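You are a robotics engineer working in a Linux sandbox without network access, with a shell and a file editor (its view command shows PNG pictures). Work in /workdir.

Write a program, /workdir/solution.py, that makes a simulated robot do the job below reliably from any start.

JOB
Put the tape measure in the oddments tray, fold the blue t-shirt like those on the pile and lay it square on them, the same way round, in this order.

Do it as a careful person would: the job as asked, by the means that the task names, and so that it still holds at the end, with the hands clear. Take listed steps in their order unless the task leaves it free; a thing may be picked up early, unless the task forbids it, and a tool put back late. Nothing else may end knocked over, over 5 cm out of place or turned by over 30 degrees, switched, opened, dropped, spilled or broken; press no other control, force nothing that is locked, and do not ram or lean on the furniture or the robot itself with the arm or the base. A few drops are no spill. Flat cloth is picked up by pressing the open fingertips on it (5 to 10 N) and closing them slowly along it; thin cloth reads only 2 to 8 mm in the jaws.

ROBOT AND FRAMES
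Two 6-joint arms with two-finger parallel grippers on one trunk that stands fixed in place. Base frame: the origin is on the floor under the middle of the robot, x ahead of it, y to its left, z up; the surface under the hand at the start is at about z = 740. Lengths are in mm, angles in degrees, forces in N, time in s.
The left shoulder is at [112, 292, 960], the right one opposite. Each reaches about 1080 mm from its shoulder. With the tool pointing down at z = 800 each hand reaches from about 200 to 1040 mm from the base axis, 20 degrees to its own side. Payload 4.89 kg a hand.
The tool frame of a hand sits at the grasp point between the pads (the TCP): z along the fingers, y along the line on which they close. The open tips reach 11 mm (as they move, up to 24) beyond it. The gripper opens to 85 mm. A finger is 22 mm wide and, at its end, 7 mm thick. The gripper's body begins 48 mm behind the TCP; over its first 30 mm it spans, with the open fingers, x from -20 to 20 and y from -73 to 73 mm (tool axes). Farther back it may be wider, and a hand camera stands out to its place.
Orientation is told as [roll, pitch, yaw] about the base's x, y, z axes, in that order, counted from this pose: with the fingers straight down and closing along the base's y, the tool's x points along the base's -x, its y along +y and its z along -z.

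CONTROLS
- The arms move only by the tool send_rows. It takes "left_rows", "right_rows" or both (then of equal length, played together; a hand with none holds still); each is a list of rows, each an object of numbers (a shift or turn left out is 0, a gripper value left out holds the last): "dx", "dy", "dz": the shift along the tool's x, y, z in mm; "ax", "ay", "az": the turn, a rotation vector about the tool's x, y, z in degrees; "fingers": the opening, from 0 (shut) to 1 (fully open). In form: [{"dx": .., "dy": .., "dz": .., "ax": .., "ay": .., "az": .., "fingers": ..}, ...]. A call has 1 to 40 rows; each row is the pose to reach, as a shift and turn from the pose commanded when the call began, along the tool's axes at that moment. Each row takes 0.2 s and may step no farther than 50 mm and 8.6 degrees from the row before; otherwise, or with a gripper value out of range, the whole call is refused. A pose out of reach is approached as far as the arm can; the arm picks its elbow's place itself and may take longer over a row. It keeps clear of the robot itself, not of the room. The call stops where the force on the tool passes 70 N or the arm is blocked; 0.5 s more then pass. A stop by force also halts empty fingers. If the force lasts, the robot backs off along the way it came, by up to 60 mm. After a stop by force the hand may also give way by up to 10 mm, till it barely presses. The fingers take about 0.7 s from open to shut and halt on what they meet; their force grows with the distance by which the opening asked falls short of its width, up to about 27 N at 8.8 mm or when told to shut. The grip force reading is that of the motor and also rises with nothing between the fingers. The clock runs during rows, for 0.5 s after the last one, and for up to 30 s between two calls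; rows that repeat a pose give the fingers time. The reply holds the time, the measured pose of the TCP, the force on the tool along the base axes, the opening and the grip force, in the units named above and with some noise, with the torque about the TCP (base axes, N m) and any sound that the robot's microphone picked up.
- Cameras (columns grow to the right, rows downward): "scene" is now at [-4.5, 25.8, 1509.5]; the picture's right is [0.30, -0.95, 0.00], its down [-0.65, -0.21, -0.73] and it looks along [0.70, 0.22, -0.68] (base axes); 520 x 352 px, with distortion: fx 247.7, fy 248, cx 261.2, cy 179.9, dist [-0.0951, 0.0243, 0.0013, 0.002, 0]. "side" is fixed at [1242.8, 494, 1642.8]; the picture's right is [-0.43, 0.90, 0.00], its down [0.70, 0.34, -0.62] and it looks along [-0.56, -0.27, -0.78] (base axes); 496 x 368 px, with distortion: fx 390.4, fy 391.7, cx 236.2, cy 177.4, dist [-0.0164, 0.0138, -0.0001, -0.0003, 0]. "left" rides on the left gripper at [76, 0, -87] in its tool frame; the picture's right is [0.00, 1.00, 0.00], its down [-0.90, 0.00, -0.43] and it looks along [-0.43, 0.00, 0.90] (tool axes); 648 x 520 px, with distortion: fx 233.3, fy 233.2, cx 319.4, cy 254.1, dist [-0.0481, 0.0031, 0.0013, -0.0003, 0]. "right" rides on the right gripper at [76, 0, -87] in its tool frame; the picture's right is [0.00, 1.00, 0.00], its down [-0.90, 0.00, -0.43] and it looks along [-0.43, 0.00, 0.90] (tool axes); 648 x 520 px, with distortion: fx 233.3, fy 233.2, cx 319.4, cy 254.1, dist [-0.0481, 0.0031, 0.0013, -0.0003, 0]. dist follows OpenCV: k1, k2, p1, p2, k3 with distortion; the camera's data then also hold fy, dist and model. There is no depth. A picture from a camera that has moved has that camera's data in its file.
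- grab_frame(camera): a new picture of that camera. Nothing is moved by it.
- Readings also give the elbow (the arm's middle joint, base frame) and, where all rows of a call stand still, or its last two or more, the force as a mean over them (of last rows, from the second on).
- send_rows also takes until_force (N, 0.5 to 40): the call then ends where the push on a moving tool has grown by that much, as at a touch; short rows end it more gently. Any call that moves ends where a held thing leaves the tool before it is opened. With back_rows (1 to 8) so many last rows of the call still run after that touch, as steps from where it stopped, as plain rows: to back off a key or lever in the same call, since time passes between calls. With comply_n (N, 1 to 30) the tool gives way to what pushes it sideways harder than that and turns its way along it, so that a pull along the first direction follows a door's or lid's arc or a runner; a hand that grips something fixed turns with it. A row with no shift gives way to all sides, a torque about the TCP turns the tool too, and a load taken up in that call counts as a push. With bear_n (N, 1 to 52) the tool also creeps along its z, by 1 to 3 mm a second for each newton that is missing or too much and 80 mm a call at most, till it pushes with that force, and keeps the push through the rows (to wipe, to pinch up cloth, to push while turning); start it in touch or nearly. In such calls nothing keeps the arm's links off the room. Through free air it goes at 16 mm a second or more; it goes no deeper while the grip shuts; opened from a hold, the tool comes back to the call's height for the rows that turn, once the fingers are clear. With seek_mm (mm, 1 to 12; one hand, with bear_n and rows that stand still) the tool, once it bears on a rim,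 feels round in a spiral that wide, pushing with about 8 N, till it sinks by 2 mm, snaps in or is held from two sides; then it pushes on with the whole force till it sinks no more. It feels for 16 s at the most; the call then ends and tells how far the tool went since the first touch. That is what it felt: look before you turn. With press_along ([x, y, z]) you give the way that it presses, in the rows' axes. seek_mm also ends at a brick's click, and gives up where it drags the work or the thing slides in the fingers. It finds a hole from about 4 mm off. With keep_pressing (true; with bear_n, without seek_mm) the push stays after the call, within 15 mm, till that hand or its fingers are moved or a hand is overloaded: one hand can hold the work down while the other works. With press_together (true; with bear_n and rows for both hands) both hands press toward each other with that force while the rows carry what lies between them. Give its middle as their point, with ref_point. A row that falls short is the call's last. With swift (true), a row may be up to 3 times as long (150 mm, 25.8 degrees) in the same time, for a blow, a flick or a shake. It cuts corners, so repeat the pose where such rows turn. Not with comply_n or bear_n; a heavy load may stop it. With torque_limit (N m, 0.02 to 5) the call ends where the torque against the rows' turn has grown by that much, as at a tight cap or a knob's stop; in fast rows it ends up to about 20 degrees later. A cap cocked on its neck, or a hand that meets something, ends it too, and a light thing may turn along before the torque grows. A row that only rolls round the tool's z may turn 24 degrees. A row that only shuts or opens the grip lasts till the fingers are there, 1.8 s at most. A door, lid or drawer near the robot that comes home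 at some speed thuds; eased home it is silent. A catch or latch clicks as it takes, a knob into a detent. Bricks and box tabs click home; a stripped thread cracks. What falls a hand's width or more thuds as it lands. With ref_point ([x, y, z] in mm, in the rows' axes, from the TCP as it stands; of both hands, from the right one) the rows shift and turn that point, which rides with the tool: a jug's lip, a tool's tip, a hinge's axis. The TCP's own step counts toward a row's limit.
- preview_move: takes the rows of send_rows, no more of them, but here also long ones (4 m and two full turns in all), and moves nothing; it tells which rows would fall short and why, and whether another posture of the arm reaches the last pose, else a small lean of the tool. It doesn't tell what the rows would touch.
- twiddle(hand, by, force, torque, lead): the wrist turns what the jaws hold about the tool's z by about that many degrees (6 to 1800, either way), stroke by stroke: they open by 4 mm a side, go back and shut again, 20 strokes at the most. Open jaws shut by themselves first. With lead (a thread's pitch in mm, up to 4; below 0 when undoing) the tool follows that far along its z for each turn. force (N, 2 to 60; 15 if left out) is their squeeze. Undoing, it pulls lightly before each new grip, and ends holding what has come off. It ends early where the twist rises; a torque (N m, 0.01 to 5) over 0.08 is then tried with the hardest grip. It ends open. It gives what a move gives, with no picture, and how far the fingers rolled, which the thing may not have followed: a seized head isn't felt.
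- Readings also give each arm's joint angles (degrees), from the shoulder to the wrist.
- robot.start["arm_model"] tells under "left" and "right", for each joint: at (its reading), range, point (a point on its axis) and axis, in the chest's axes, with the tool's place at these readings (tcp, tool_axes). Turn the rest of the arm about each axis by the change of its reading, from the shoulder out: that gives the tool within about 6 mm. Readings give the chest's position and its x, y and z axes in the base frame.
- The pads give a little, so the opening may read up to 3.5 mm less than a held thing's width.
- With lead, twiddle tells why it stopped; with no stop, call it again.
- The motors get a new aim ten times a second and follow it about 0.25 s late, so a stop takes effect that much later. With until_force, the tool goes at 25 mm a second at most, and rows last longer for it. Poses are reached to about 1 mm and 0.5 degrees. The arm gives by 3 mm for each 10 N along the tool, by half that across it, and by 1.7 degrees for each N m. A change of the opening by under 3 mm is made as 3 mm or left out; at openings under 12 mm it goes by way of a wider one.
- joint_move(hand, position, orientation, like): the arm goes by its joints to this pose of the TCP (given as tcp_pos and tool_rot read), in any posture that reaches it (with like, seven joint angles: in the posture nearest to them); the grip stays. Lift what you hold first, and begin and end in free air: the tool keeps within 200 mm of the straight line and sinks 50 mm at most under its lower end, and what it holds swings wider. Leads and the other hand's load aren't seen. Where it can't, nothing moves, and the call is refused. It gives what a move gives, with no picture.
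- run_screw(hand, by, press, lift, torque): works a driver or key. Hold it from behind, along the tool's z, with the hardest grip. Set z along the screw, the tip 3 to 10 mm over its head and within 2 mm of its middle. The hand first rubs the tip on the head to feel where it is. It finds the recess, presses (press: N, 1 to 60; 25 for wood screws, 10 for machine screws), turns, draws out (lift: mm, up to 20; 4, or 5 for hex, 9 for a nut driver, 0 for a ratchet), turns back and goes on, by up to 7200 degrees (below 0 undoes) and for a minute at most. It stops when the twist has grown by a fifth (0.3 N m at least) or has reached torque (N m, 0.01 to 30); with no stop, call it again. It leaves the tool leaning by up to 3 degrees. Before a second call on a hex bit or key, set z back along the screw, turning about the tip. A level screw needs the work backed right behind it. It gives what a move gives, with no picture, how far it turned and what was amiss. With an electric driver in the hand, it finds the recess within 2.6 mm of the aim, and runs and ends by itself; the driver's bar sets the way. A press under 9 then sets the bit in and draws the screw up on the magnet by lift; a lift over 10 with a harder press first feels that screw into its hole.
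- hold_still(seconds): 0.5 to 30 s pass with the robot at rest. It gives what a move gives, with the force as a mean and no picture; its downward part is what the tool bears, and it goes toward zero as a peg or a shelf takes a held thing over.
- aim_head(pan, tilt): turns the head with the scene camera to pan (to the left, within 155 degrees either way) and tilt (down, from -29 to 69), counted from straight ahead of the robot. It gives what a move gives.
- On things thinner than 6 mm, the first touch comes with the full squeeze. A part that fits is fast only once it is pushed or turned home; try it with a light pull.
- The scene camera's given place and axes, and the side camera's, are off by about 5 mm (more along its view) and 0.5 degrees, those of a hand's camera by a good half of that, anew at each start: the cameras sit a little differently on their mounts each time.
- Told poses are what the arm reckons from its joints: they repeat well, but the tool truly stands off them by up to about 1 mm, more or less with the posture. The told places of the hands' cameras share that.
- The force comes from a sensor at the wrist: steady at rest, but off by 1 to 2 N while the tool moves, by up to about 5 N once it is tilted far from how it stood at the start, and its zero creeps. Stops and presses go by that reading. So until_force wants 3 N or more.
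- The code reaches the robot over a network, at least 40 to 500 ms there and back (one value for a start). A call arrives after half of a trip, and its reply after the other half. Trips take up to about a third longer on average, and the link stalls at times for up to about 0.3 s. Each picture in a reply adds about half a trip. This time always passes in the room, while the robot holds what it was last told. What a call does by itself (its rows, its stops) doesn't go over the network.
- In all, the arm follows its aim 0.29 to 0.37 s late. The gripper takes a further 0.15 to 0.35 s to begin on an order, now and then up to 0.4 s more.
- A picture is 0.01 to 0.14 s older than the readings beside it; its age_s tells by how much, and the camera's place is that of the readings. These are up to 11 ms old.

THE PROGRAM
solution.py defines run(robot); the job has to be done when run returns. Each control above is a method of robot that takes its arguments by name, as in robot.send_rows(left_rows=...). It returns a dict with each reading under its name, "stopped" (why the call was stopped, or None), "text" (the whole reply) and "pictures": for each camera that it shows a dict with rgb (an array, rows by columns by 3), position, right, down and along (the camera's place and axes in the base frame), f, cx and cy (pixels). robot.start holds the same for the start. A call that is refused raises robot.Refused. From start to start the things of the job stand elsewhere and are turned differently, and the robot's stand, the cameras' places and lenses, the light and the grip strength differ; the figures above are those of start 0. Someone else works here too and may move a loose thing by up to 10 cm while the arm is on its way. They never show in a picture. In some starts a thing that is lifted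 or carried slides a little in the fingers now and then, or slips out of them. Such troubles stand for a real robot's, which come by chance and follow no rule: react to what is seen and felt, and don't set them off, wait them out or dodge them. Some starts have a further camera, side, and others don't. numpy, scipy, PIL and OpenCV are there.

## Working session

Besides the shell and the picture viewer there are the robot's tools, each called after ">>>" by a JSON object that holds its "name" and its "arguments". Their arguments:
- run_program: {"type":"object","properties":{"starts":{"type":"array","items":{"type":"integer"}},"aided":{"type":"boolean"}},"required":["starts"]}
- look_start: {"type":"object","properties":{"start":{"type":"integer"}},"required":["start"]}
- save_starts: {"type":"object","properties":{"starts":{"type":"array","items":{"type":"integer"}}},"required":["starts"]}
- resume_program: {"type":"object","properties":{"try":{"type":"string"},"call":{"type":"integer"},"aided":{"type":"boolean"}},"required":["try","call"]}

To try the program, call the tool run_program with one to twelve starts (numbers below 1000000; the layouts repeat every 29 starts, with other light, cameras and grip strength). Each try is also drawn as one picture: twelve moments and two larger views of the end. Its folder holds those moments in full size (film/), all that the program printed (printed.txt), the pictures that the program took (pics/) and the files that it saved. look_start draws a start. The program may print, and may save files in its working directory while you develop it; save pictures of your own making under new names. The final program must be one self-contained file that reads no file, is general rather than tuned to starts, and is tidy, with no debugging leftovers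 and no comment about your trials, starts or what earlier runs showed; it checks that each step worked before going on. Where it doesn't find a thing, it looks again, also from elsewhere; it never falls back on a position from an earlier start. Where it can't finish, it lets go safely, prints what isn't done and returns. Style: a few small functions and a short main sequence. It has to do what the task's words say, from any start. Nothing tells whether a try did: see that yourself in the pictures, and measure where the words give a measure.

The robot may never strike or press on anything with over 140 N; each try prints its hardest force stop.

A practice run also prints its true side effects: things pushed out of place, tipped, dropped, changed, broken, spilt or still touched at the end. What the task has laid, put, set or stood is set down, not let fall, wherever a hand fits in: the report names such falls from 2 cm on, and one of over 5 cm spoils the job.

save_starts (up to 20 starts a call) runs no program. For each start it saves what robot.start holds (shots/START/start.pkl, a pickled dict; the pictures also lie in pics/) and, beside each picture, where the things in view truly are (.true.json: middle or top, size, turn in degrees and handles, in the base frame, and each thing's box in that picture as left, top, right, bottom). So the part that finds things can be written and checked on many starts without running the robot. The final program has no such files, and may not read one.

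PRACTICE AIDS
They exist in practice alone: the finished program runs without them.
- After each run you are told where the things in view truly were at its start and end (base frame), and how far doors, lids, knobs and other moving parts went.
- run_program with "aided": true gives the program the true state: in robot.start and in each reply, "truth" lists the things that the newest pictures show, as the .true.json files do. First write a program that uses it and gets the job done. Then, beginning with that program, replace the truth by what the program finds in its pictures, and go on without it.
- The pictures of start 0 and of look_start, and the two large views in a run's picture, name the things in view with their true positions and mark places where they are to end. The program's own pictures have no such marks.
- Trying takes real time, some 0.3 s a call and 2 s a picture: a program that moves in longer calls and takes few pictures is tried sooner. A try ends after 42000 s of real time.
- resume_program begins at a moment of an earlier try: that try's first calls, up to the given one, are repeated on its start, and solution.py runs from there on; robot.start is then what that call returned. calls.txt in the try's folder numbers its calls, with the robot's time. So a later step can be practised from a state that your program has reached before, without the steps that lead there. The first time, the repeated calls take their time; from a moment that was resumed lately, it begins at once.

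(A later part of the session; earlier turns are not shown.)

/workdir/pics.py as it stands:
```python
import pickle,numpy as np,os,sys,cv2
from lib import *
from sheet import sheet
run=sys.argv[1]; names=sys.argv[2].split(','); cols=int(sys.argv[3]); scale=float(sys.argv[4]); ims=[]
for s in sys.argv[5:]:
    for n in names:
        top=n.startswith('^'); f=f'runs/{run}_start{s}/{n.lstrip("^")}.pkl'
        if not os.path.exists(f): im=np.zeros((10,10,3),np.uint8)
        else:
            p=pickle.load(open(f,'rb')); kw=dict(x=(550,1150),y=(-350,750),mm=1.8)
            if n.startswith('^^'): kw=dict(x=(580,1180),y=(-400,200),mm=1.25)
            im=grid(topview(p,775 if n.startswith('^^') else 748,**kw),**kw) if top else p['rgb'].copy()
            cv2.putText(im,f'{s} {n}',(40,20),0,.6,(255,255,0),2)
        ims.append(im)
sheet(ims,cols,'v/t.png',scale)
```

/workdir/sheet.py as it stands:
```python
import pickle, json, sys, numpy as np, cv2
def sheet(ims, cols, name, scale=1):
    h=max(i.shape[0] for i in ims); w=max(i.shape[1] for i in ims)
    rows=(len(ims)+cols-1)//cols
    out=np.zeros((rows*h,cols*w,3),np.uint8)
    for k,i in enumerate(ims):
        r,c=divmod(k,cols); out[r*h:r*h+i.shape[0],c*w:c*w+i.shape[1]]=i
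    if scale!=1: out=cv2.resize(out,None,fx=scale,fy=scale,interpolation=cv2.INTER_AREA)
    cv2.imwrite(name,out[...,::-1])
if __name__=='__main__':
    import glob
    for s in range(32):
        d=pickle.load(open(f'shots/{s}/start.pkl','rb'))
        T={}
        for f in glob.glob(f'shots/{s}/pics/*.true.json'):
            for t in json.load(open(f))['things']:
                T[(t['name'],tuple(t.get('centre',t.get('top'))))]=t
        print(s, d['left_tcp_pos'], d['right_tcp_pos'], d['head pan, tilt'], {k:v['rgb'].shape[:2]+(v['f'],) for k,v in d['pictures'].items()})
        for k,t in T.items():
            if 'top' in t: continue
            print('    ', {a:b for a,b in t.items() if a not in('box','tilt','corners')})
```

View /workdir/v/t.png

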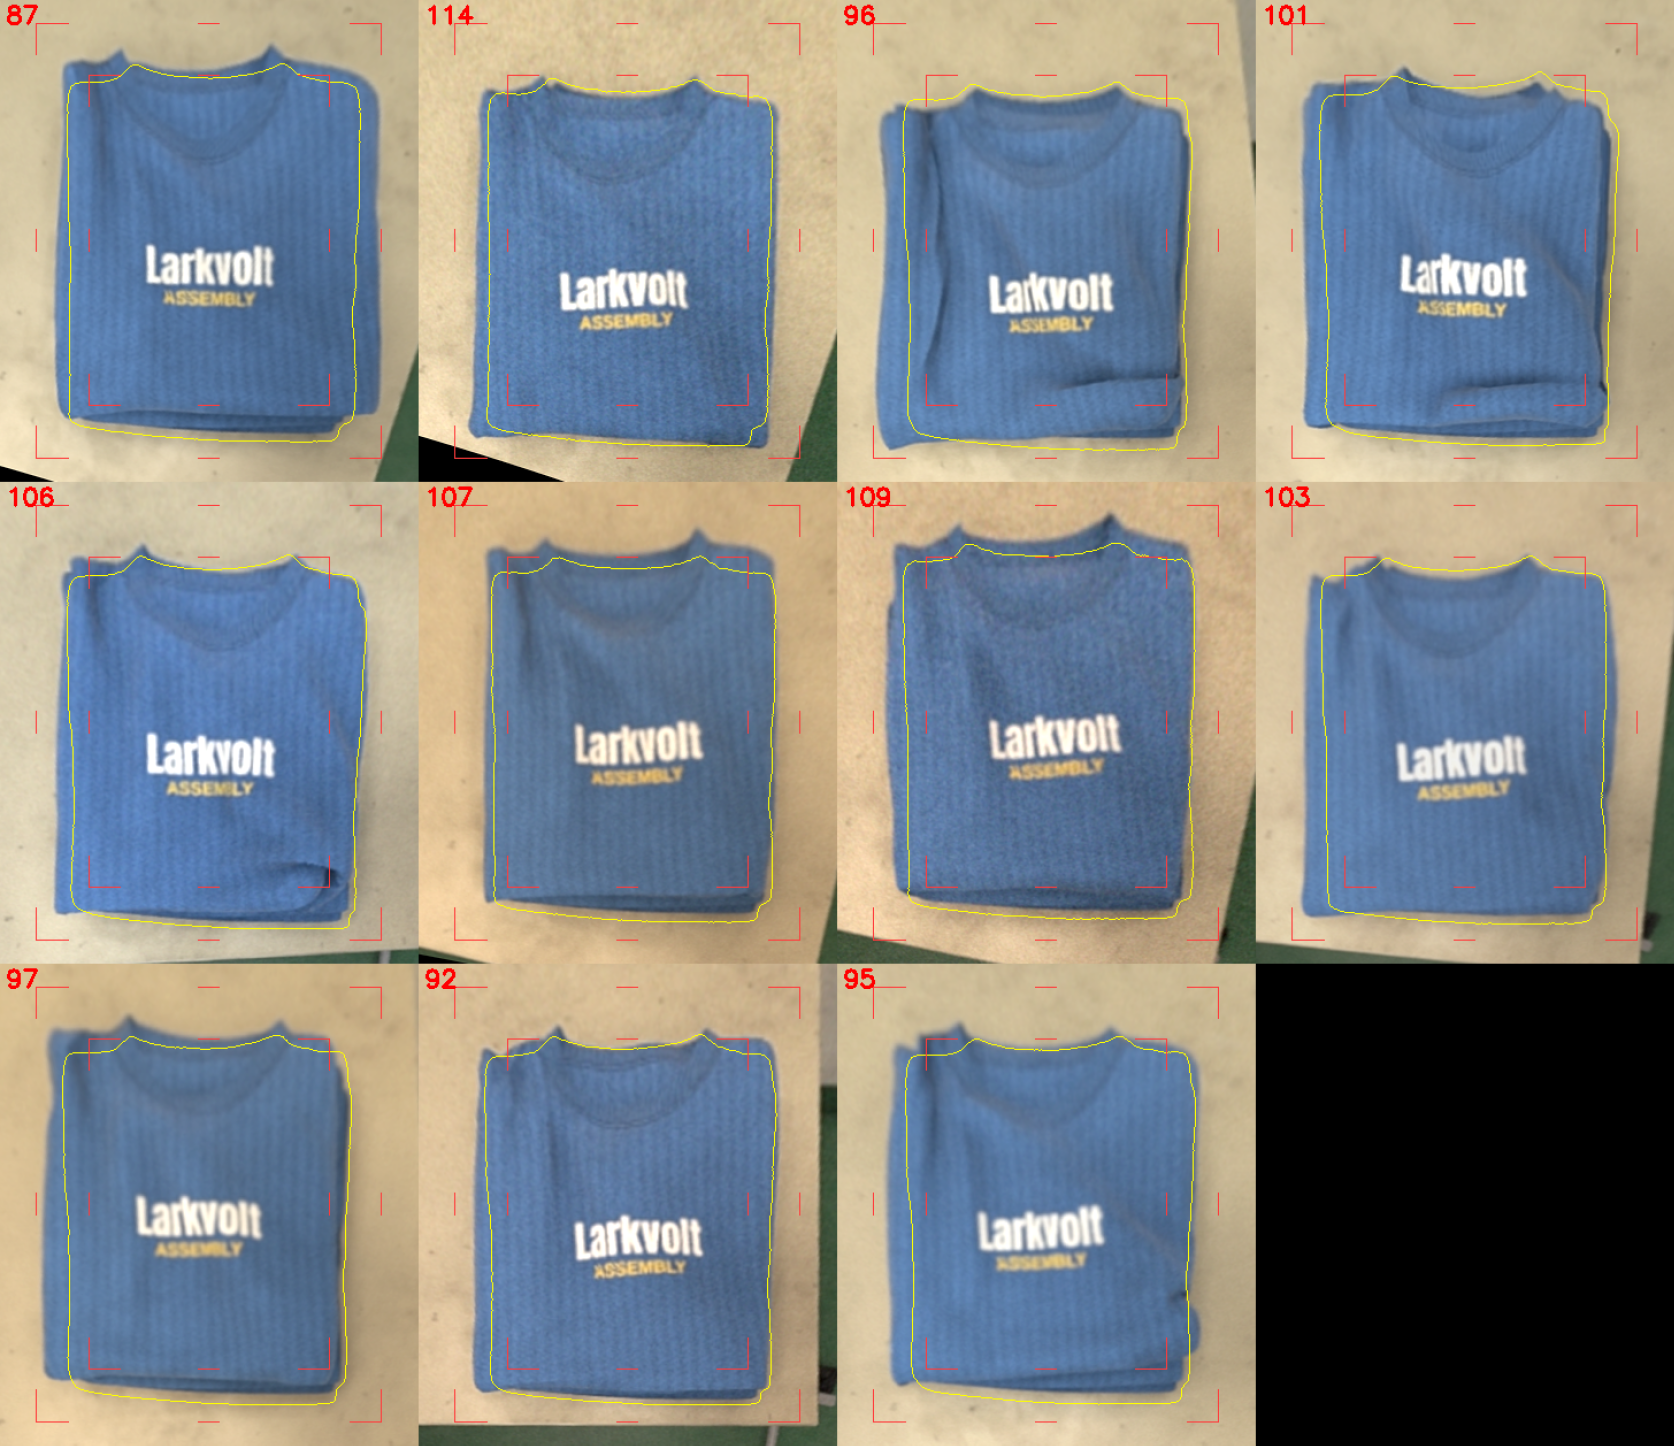

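```bash
cd /workdir; PIC=inspect2_right python3 measure.py 013 101 106 92 103; cp v/t.png v/pat.png; python3 pics.py 013 e,f,g,h,k 5 0.8 96 101 106 95 97; grep -E '^jaws_.*pinch' runs/01[0-3]*/log.txt | awk '{s=$0; n=0; while (match(s,/gap [0-9.]+@[0-9.]+/)) {g=substr(s,RSTART,RLENGTH); split(g,a,"@"); split(a[1],b," "); if (a[2]<15 && b[2]<20) n=1; s=substr(s,RSTART+RLENGTH)} if (n) print}' | cut -c1-220
```

```text
101 corners -161,-128,27 |  129,-131,11 |  142, 160, 8 | -171, 152, 8   neck  152, -14, 2  top 45.0  own  141,  80, 2 |  114, -16, 2 |   -3,   0, 1 |   50,  -9, 9
106 corners -159,-113,18 |  132,-148, 8 |  140, 149, 6 | -171, 153,15   neck  160,  -6, 2  top 48.0  own  130,  40, 2 |  125, -66, 2 |   21, -10, 1 |   37, -14,26
 92 corners -173,-126,29 |  154,-138,16 |  136, 152, 7 | -171, 148,17   neck  161,  -5, 6  top 35.0  own  150,  86, 2 |  135, -19, 1 |   50,  -3, 1 |   18, -20,20
103 corners -179,-113,29 |  139,-136,16 |  138, 155,-2 | -177, 153,16   neck  149,  10, 2  top 47.0  own  143, 105, 2 |   99,   4, 1 |   39,   3, 1 |   10, -23,20
runs/012_start58/log.txt:jaws_spread_pinch1 t=52.5  l [837, 469, 742] lean 1 F[-1, -1, 6] gap 4.8@4.9 | r [837, 67, 743] lean 1 F[0, 0, 6] gap 4.0@38.4
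runs/012_start58/log.txt:jaws_spread_pinch2 t=59.2  l [837, 469, 743] lean 1 F[0, 0, 1] gap 4.8@4.3 | r [837, 67, 742] lean 1 F[0, 0, 6] gap 4.0@38.4
runs/012_start58/log.txt:jaws_double_pinch1 t=97.6  l [741, 430, 742] lean 1 F[0, 0, 6] gap 5.5@7.5 | r [738, 21, 742] lean 0 F[-1, -1, 6] gap 4.0@5.9
runs/012_start58/log.txt:jaws_double_pinch2 t=104.3  l [741, 430, 743] lean 1 F[0, 0, 1] gap 5.2@7.0 | r [738, 21, 743] lean 0 F[-1, 0, 3] gap 2.8@38.5
runs/012_start60/log.txt:jaws_double_pinch1 t=76.3  l [738, 511, 743] lean 0 F[0, 0, 6] gap 4.7@5.9 | r [738, 100, 742] lean 0 F[1, 0, 6] gap 3.1@45.1
runs/012_start60/log.txt:jaws_double_pinch2 t=82.7  l [738, 511, 743] lean 0 F[0, 0, 1] gap 4.3@4.9 | r [738, 100, 742] lean 0 F[0, 0, 6] gap 3.1@44.7
runs/012_start67/log.txt:jaws_double_pinch1 t=130.4  l [792, 440, 743] lean 0 F[0, 0, 6] gap 4.4@7.7 | r [791, 31, 744] lean 0 F[0, -1, 6] gap 4.7@9.3
runs/012_start67/log.txt:jaws_double_pinch2 t=137.5  l [792, 440, 744] lean 0 F[0, 0, 1] gap 3.1@37.1 | r [791, 31, 744] lean 0 F[0, 0, 1] gap 4.4@7.9
runs/012_start67/log.txt:jaws_stack_pinch1 t=172.1  l [692, 41, 747] lean 18 F[-1, 0, 7] gap 4.4@10.0 | r [972, 32, 750] lean 26 F[0, -1, 7] gap 6.8@18.8
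runs/012_start70/log.txt:jaws_spread_pinch1 t=46.1  l [813, 629, 743] lean 0 F[1, 0, 6] gap 5.2@8.9 | r [778, 226, 745] lean 13 F[1, 2, 6] gap 2.9@38.0
runs/012_start70/log.txt:jaws_spread_pinch2 t=52.5  l [813, 629, 743] lean 0 F[0, 0, 2] gap 5.2@8.6 | r [778, 226, 745] lean 13 F[1, 2, 6] gap 2.9@38.5
runs/012_start70/log.txt:jaws_double_pinch1 t=87.8  l [752, 478, 743] lean 0 F[0, 0, 6] gap 4.4@6.4 | r [753, 70, 743] lean 0 F[0, 0, 6] gap 4.0@9.0
runs/012_start70/log.txt:jaws_double_pinch2 t=95.1  l [752, 477, 743] lean 0 F[0, 0, 4] gap 4.4@5.9 | r [753, 70, 744] lean 0 F[0, 0, 2] gap 3.6@44.4
runs/012_start72/log.txt:jaws_spread_pinch1 t=45.0  l [851, 588, 743] lean 0 F[-1, 0, 6] gap 4.8@6.9 | r [802, 188, 743] lean 11 F[0, 0, 6] gap 4.8@7.6
runs/012_start72/log.txt:jaws_spread_pinch2 t=51.9  l [851, 588, 744] lean 0 F[0, 0, 0] gap 4.8@6.2 | r [802, 188, 745] lean 11 F[0, 0, 1] gap 4.4@6.7
runs/012_start74/log.txt:jaws_spread_pinch1 t=89.8  l [824, 484, 742] lean 1 F[-1, -1, 7] gap 5.2@8.8 | r [799, 78, 742] lean 0 F[1, 2, 7] gap 2.9@43.2
runs/012_start74/log.txt:jaws_spread_pinch2 t=96.3  l [824, 484, 743] lean 1 F[0, -1, 0] gap 5.2@8.2 | r [799, 78, 742] lean 0 F[0, 2, 8] gap 2.9@43.2
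runs/012_start74/log.txt:jaws_double_pinch1 t=130.9  l [791, 402, 742] lean 0 F[0, 0, 6] gap 3.6@17.8 | r [790, -9, 742] lean 0 F[-1, 0, 6] gap 4.0@6.1
runs/012_start74/log.txt:jaws_double_pinch2 t=137.4  l [791, 402, 742] lean 0 F[-1, 0, 6] gap 3.6@17.0 | r [790, -9, 743] lean 0 F[0, 0, 2] gap 4.0@6.4
runs/012_start74/log.txt:jaws_stack_pinch1 t=168.5  l [695, 28, 747] lean 18 F[0, 0, 7] gap 6.5@8.3 | r [983, 25, 749] lean 27 F[0, -1, 8] gap 2.9@42.5
runs/012_start76/log.txt:jaws_spread_pinch1 t=43.6  l [747, 459, 742] lean 0 F[0, 1, 6] gap 3.7@20.3 | r [757, 45, 743] lean 0 F[-1, 1, 6] gap 4.3@2.0
runs/012_start78/log.txt:jaws_spread_pinch1 t=44.5  l [806, 466, 743] lean 0 F[0, 0, 5] gap 5.7@3.7 | r [782, 56, 742] lean 0 F[0, 1, 6] gap 4.9@4.3
runs/012_start78/log.txt:jaws_spread_pinch2 t=50.8  l [806, 465, 743] lean 0 F[0, -1, 3] gap 4.2@25.1 | r [782, 56, 743] lean 0 F[1, 2, 1] gap 4.6@4.0
runs/012_start80/log.txt:jaws_double_pinch1 t=74.1  l [792, 436, 742] lean 0 F[-2, 0, 7] gap 4.5@6.7 | r [790, 27, 743] lean 0 F[0, 0, 6] gap 3.2@36.2
runs/012_start80/log.txt:jaws_stack_pinch1 t=106.4  l [689, 57, 747] lean 18 F[-1, 1, 7] gap 3.8@13.0 | r [977, 53, 749] lean 30 F[0, -2, 8] gap 5.8@6.0
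runs/012_start85/log.txt:jaws_double_pinch1 t=94.4  l [800, 427, 743] lean 0 F[1, 1, 7] gap 4.4@6.5 | r [799, 18, 743] lean 1 F[1, 0, 7] gap 4.0@11.9
runs/012_start85/log.txt:jaws_double_pinch2 t=100.8  l [800, 427, 743] lean 0 F[1, 1, 1] gap 4.4@6.8 | r [798, 18, 743] lean 1 F[0, 0, 2] gap 3.2@40.7
runs/012_start85/log.txt:jaws_stack_pinch3 t=149.9  l [686, 60, 746] lean 18 F[1, 2, 9] gap 6.4@5.1 | r [983, 63, 750] lean 33 F[0, -2, 10] gap 7.6@30.7
runs/013_start101/log.txt:jaws_double_pinch1 t=72.6  l [726, 576, 742] lean 0 F[0, 0, 6] gap 3.9@12.6 | r [727, 168, 743] lean 0 F[0, -1, 6] gap 3.6@31.3
runs/013_start103/log.txt:jaws_spread_pinch1 t=48.3  l [823, 486, 742] lean 0 F[0, 0, 6] gap 5.2@5.2 | r [801, 82, 743] lean 0 F[-1, 0, 6] gap 4.0@25.4
runs/013_start103/log.txt:jaws_spread_pinch2 t=54.8  l [823, 486, 743] lean 0 F[0, 0, 1] gap 5.2@5.3 | r [801, 82, 743] lean 0 F[-1, 0, 7] gap 4.0@24.9
runs/013_start103/log.txt:jaws_double_pinch1 t=90.5  l [797, 403, 743] lean 1 F[0, 0, 6] gap 6.3@4.2 | r [795, -5, 743] lean 0 F[-2, 0, 7] gap 4.4@7.3
runs/013_start103/log.txt:jaws_double_pinch2 t=98.3  l [797, 402, 743] lean 1 F[0, 0, 0] gap 3.6@25.8 | r [795, -5, 744] lean 0 F[0, 0, 0] gap 4.4@5.9
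runs/013_start106/log.txt:jaws_spread_pinch1 t=42.0  l [821, 571, 742] lean 0 F[0, -2, 5] gap 4.8@6.1 | r [877, 165, 746] lean 20 F[0, -1, 7] gap 4.1@22.2
runs/013_start106/log.txt:jaws_spread_pinch2 t=48.2  l [821, 571, 743] lean 0 F[1, -1, 0] gap 4.4@5.7 | r [877, 165, 746] lean 20 F[0, -1, 8] gap 4.1@21.8
runs/013_start106/log.txt:jaws_double_pinch1 t=81.2  l [733, 550, 743] lean 0 F[2, 0, 6] gap 4.8@4.6 | r [734, 142, 743] lean 0 F[-1, -1, 7] gap 4.4@6.1
runs/013_start106/log.txt:jaws_double_pinch2 t=87.7  l [733, 550, 743] lean 0 F[0, 0, 2] gap 4.8@4.5 | r [734, 142, 743] lean 0 F[0, 0, 1] gap 4.4@5.9
runs/013_start109/log.txt:jaws_double_pinch1 t=79.7  l [789, 428, 742] lean 0 F[-2, 0, 6] gap 4.8@8.2 | r [788, 19, 742] lean 0 F[-2, -1, 6] gap 4.8@5.0
runs/013_start109/log.txt:jaws_double_pinch2 t=86.2  l [789, 428, 743] lean 0 F[0, 0, 1] gap 4.8@7.9 | r [788, 19, 743] lean 0 F[-1, 0, 1] gap 3.1@39.5
runs/013_start114/log.txt:jaws_spread_pinch1 t=65.8  l [795, 454, 743] lean 0 F[-1, 0, 6] gap 3.6@22.0 | r [794, 45, 743] lean 0 F[-1, 1, 5] gap 5.6@4.5
runs/013_start114/log.txt:jaws_spread_pinch2 t=72.1  l [796, 454, 743] lean 0 F[-1, 0, 6] gap 3.6@22.2 | r [795, 45, 743] lean 0 F[0, 0, 1] gap 5.6@4.3
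runs/013_start114/log.txt:jaws_double_pinch1 t=106.4  l [775, 458, 743] lean 0 F[0, 0, 6] gap 4.0@7.2 | r [773, 49, 743] lean 0 F[-1, 1, 6] gap 4.4@6.6
runs/013_start114/log.txt:jaws_stack_pinch1 t=139.4  l [689, 62, 746] lean 18 F[1, 2, 9] gap 3.6@26.3 | r [958, 68, 750] lean 27 F[-1, -2, 7] gap 7.6@13.4
runs/013_start114/log.txt:jaws_stack_pinch2 t=146.3  l [689, 62, 746] lean 18 F[1, 2, 9] gap 3.6@26.7 | r [958, 68, 752] lean 27 F[-1, -2, 2] gap 7.6@13.4
runs/013_start87/log.txt:jaws_spread_pinch1 t=42.2  l [839, 474, 742] lean 0 F[-1, 0, 7] gap 5.1@8.9 | r [842, 64, 743] lean 2 F[-1, 1, 5] gap 2.7@36.8
runs/013_start87/log.txt:jaws_spread_pinch2 t=48.8  l [838, 474, 742] lean 0 F[1, 0, 1] gap 5.1@9.3 | r [842, 64, 743] lean 2 F[-1, 1, 6] gap 2.7@36.9
runs/013_start87/log.txt:jaws_double_pinch1 t=81.2  l [729, 443, 742] lean 0 F[-1, 0, 6] gap 5.7@5.1 | r [727, 32, 743] lean 0 F[-1, 0, 7] gap 5.1@5.1
runs/013_start87/log.txt:jaws_double_pinch2 t=88.4  l [728, 443, 743] lean 0 F[0, 0, 1] gap 3.9@36.7 | r [727, 32, 744] lean 0 F[0, 0, 1] gap 4.8@3.2
runs/013_start87/log.txt:jaws_stack_pinch1 t=118.3  l [634, 57, 746] lean 18 F[-1, 1, 9] gap 4.5@5.5 | r [919, 54, 748] lean 16 F[-2, 0, 6] gap 7.2@17.9
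runs/013_start92/log.txt:jaws_stack_pinch1 t=98.3  l [633, 62, 746] lean 18 F[-1, -1, 7] gap 4.7@3.9 | r [914, 51, 747] lean 16 F[0, 0, 7] gap 7.3@21.3
runs/013_start92/log.txt:jaws_stack_pinch2 t=104.6  l [633, 62, 747] lean 18 F[0, -1, 3] gap 4.4@3.7 | r [914, 51, 747] lean 16 F[0, 0, 8] gap 7.3@21.6
runs/013_start95/log.txt:jaws_spread_pinch1 t=43.1  l [819, 528, 743] lean 0 F[0, 0, 7] gap 3.5@30.1 | r [786, 123, 743] lean 0 F[0, 2, 6] gap 5.9@3.2
runs/013_start95/log.txt:jaws_double_pinch1 t=78.8  l [738, 485, 743] lean 0 F[0, -1, 6] gap 6.5@7.1 | r [738, 78, 743] lean 0 F[-1, -1, 7] gap 4.1@9.4
runs/013_start95/log.txt:jaws_double_pinch2 t=85.2  l [738, 485, 743] lean 0 F[0, 0, 2] gap 6.5@6.3 | r [738, 78, 743] lean 0 F[0, 1, 2] gap 3.2@31.1
runs/013_start96/log.txt:jaws_double_pinch1 t=101.2  l [794, 440, 743] lean 0 F[-1, -1, 7] gap 4.4@7.5 | r [794, 30, 742] lean 0 F[1, 0, 5] gap 3.7@39.5
runs/013_start96/log.txt:jaws_double_pinch2 t=108.2  l [793, 440, 743] lean 0 F[0, -1, 1] gap 4.4@6.6 | r [794, 31, 742] lean 0 F[1, 0, 5] gap 3.7@40.1
runs/013_start96/log.txt:jaws_stack_pinch1 t=140.0  l [686, 36, 747] lean 19 F[1, 1, 8] gap 6.4@13.0 | r [969, 23, 748] lean 23 F[-1, -1, 8] gap 4.8@24.6
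runs/013_start96/log.txt:jaws_stack_pinch2 t=146.9  l [685, 36, 749] lean 19 F[0, 0, 1] gap 6.4@12.3 | r [969, 23, 748] lean 23 F[-1, -1, 8] gap 4.8@24.7
runs/013_start97/log.txt:jaws_spread_pinch1 t=44.9  l [826, 518, 743] lean 0 F[0, 0, 6] gap 5.2@5.4 | r [856, 117, 745] lean 10 F[0, 1, 6] gap 4.9@6.2
runs/013_start97/log.txt:jaws_spread_pinch2 t=51.3  l [826, 517, 744] lean 0 F[0, 0, 1] gap 4.9@4.7 | r [855, 118, 745] lean 10 F[1, 1, 3] gap 4.0@20.6
runs/013_start97/log.txt:jaws_double_pinch1 t=85.6  l [782, 437, 743] lean 0 F[1, 0, 6] gap 3.6@20.7 | r [784, 24, 743] lean 1 F[1, 1, 6] gap 4.9@5.6
runs/013_start97/log.txt:jaws_double_pinch2 t=91.9  l [782, 437, 743] lean 0 F[0, 0, 6] gap 3.6@20.8 | r [784, 24, 744] lean 0 F[0, 1, 2] gap 4.9@4.9
runs/013_start97/log.txt:jaws_stack_pinch1 t=122.4  l [678, 52, 747] lean 18 F[1, 2, 8] gap 6.5@8.8 | r [941, 37, 748] lean 19 F[1, 0, 8] gap 6.5@17.6
runs/013_start97/log.txt:jaws_stack_pinch2 t=129.3  l [678, 52, 749] lean 19 F[1, 1, 1] gap 5.9@8.1 | r [942, 37, 748] lean 19 F[1, -1, 8] gap 6.5@18.0
runs/013_start98/log.txt:jaws_spread_pinch1 t=49.0  l [851, 561, 743] lean 0 F[0, 0, 6] gap 5.9@4.3 | r [743, 174, 743] lean 0 F[2, 0, 6] gap 4.1@26.6
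runs/013_start98/log.txt:jaws_spread_pinch2 t=55.5  l [851, 561, 744] lean 0 F[0, 0, 3] gap 5.9@4.0 | r [743, 174, 743] lean 0 F[2, 0, 6] gap 4.1@26.8
```

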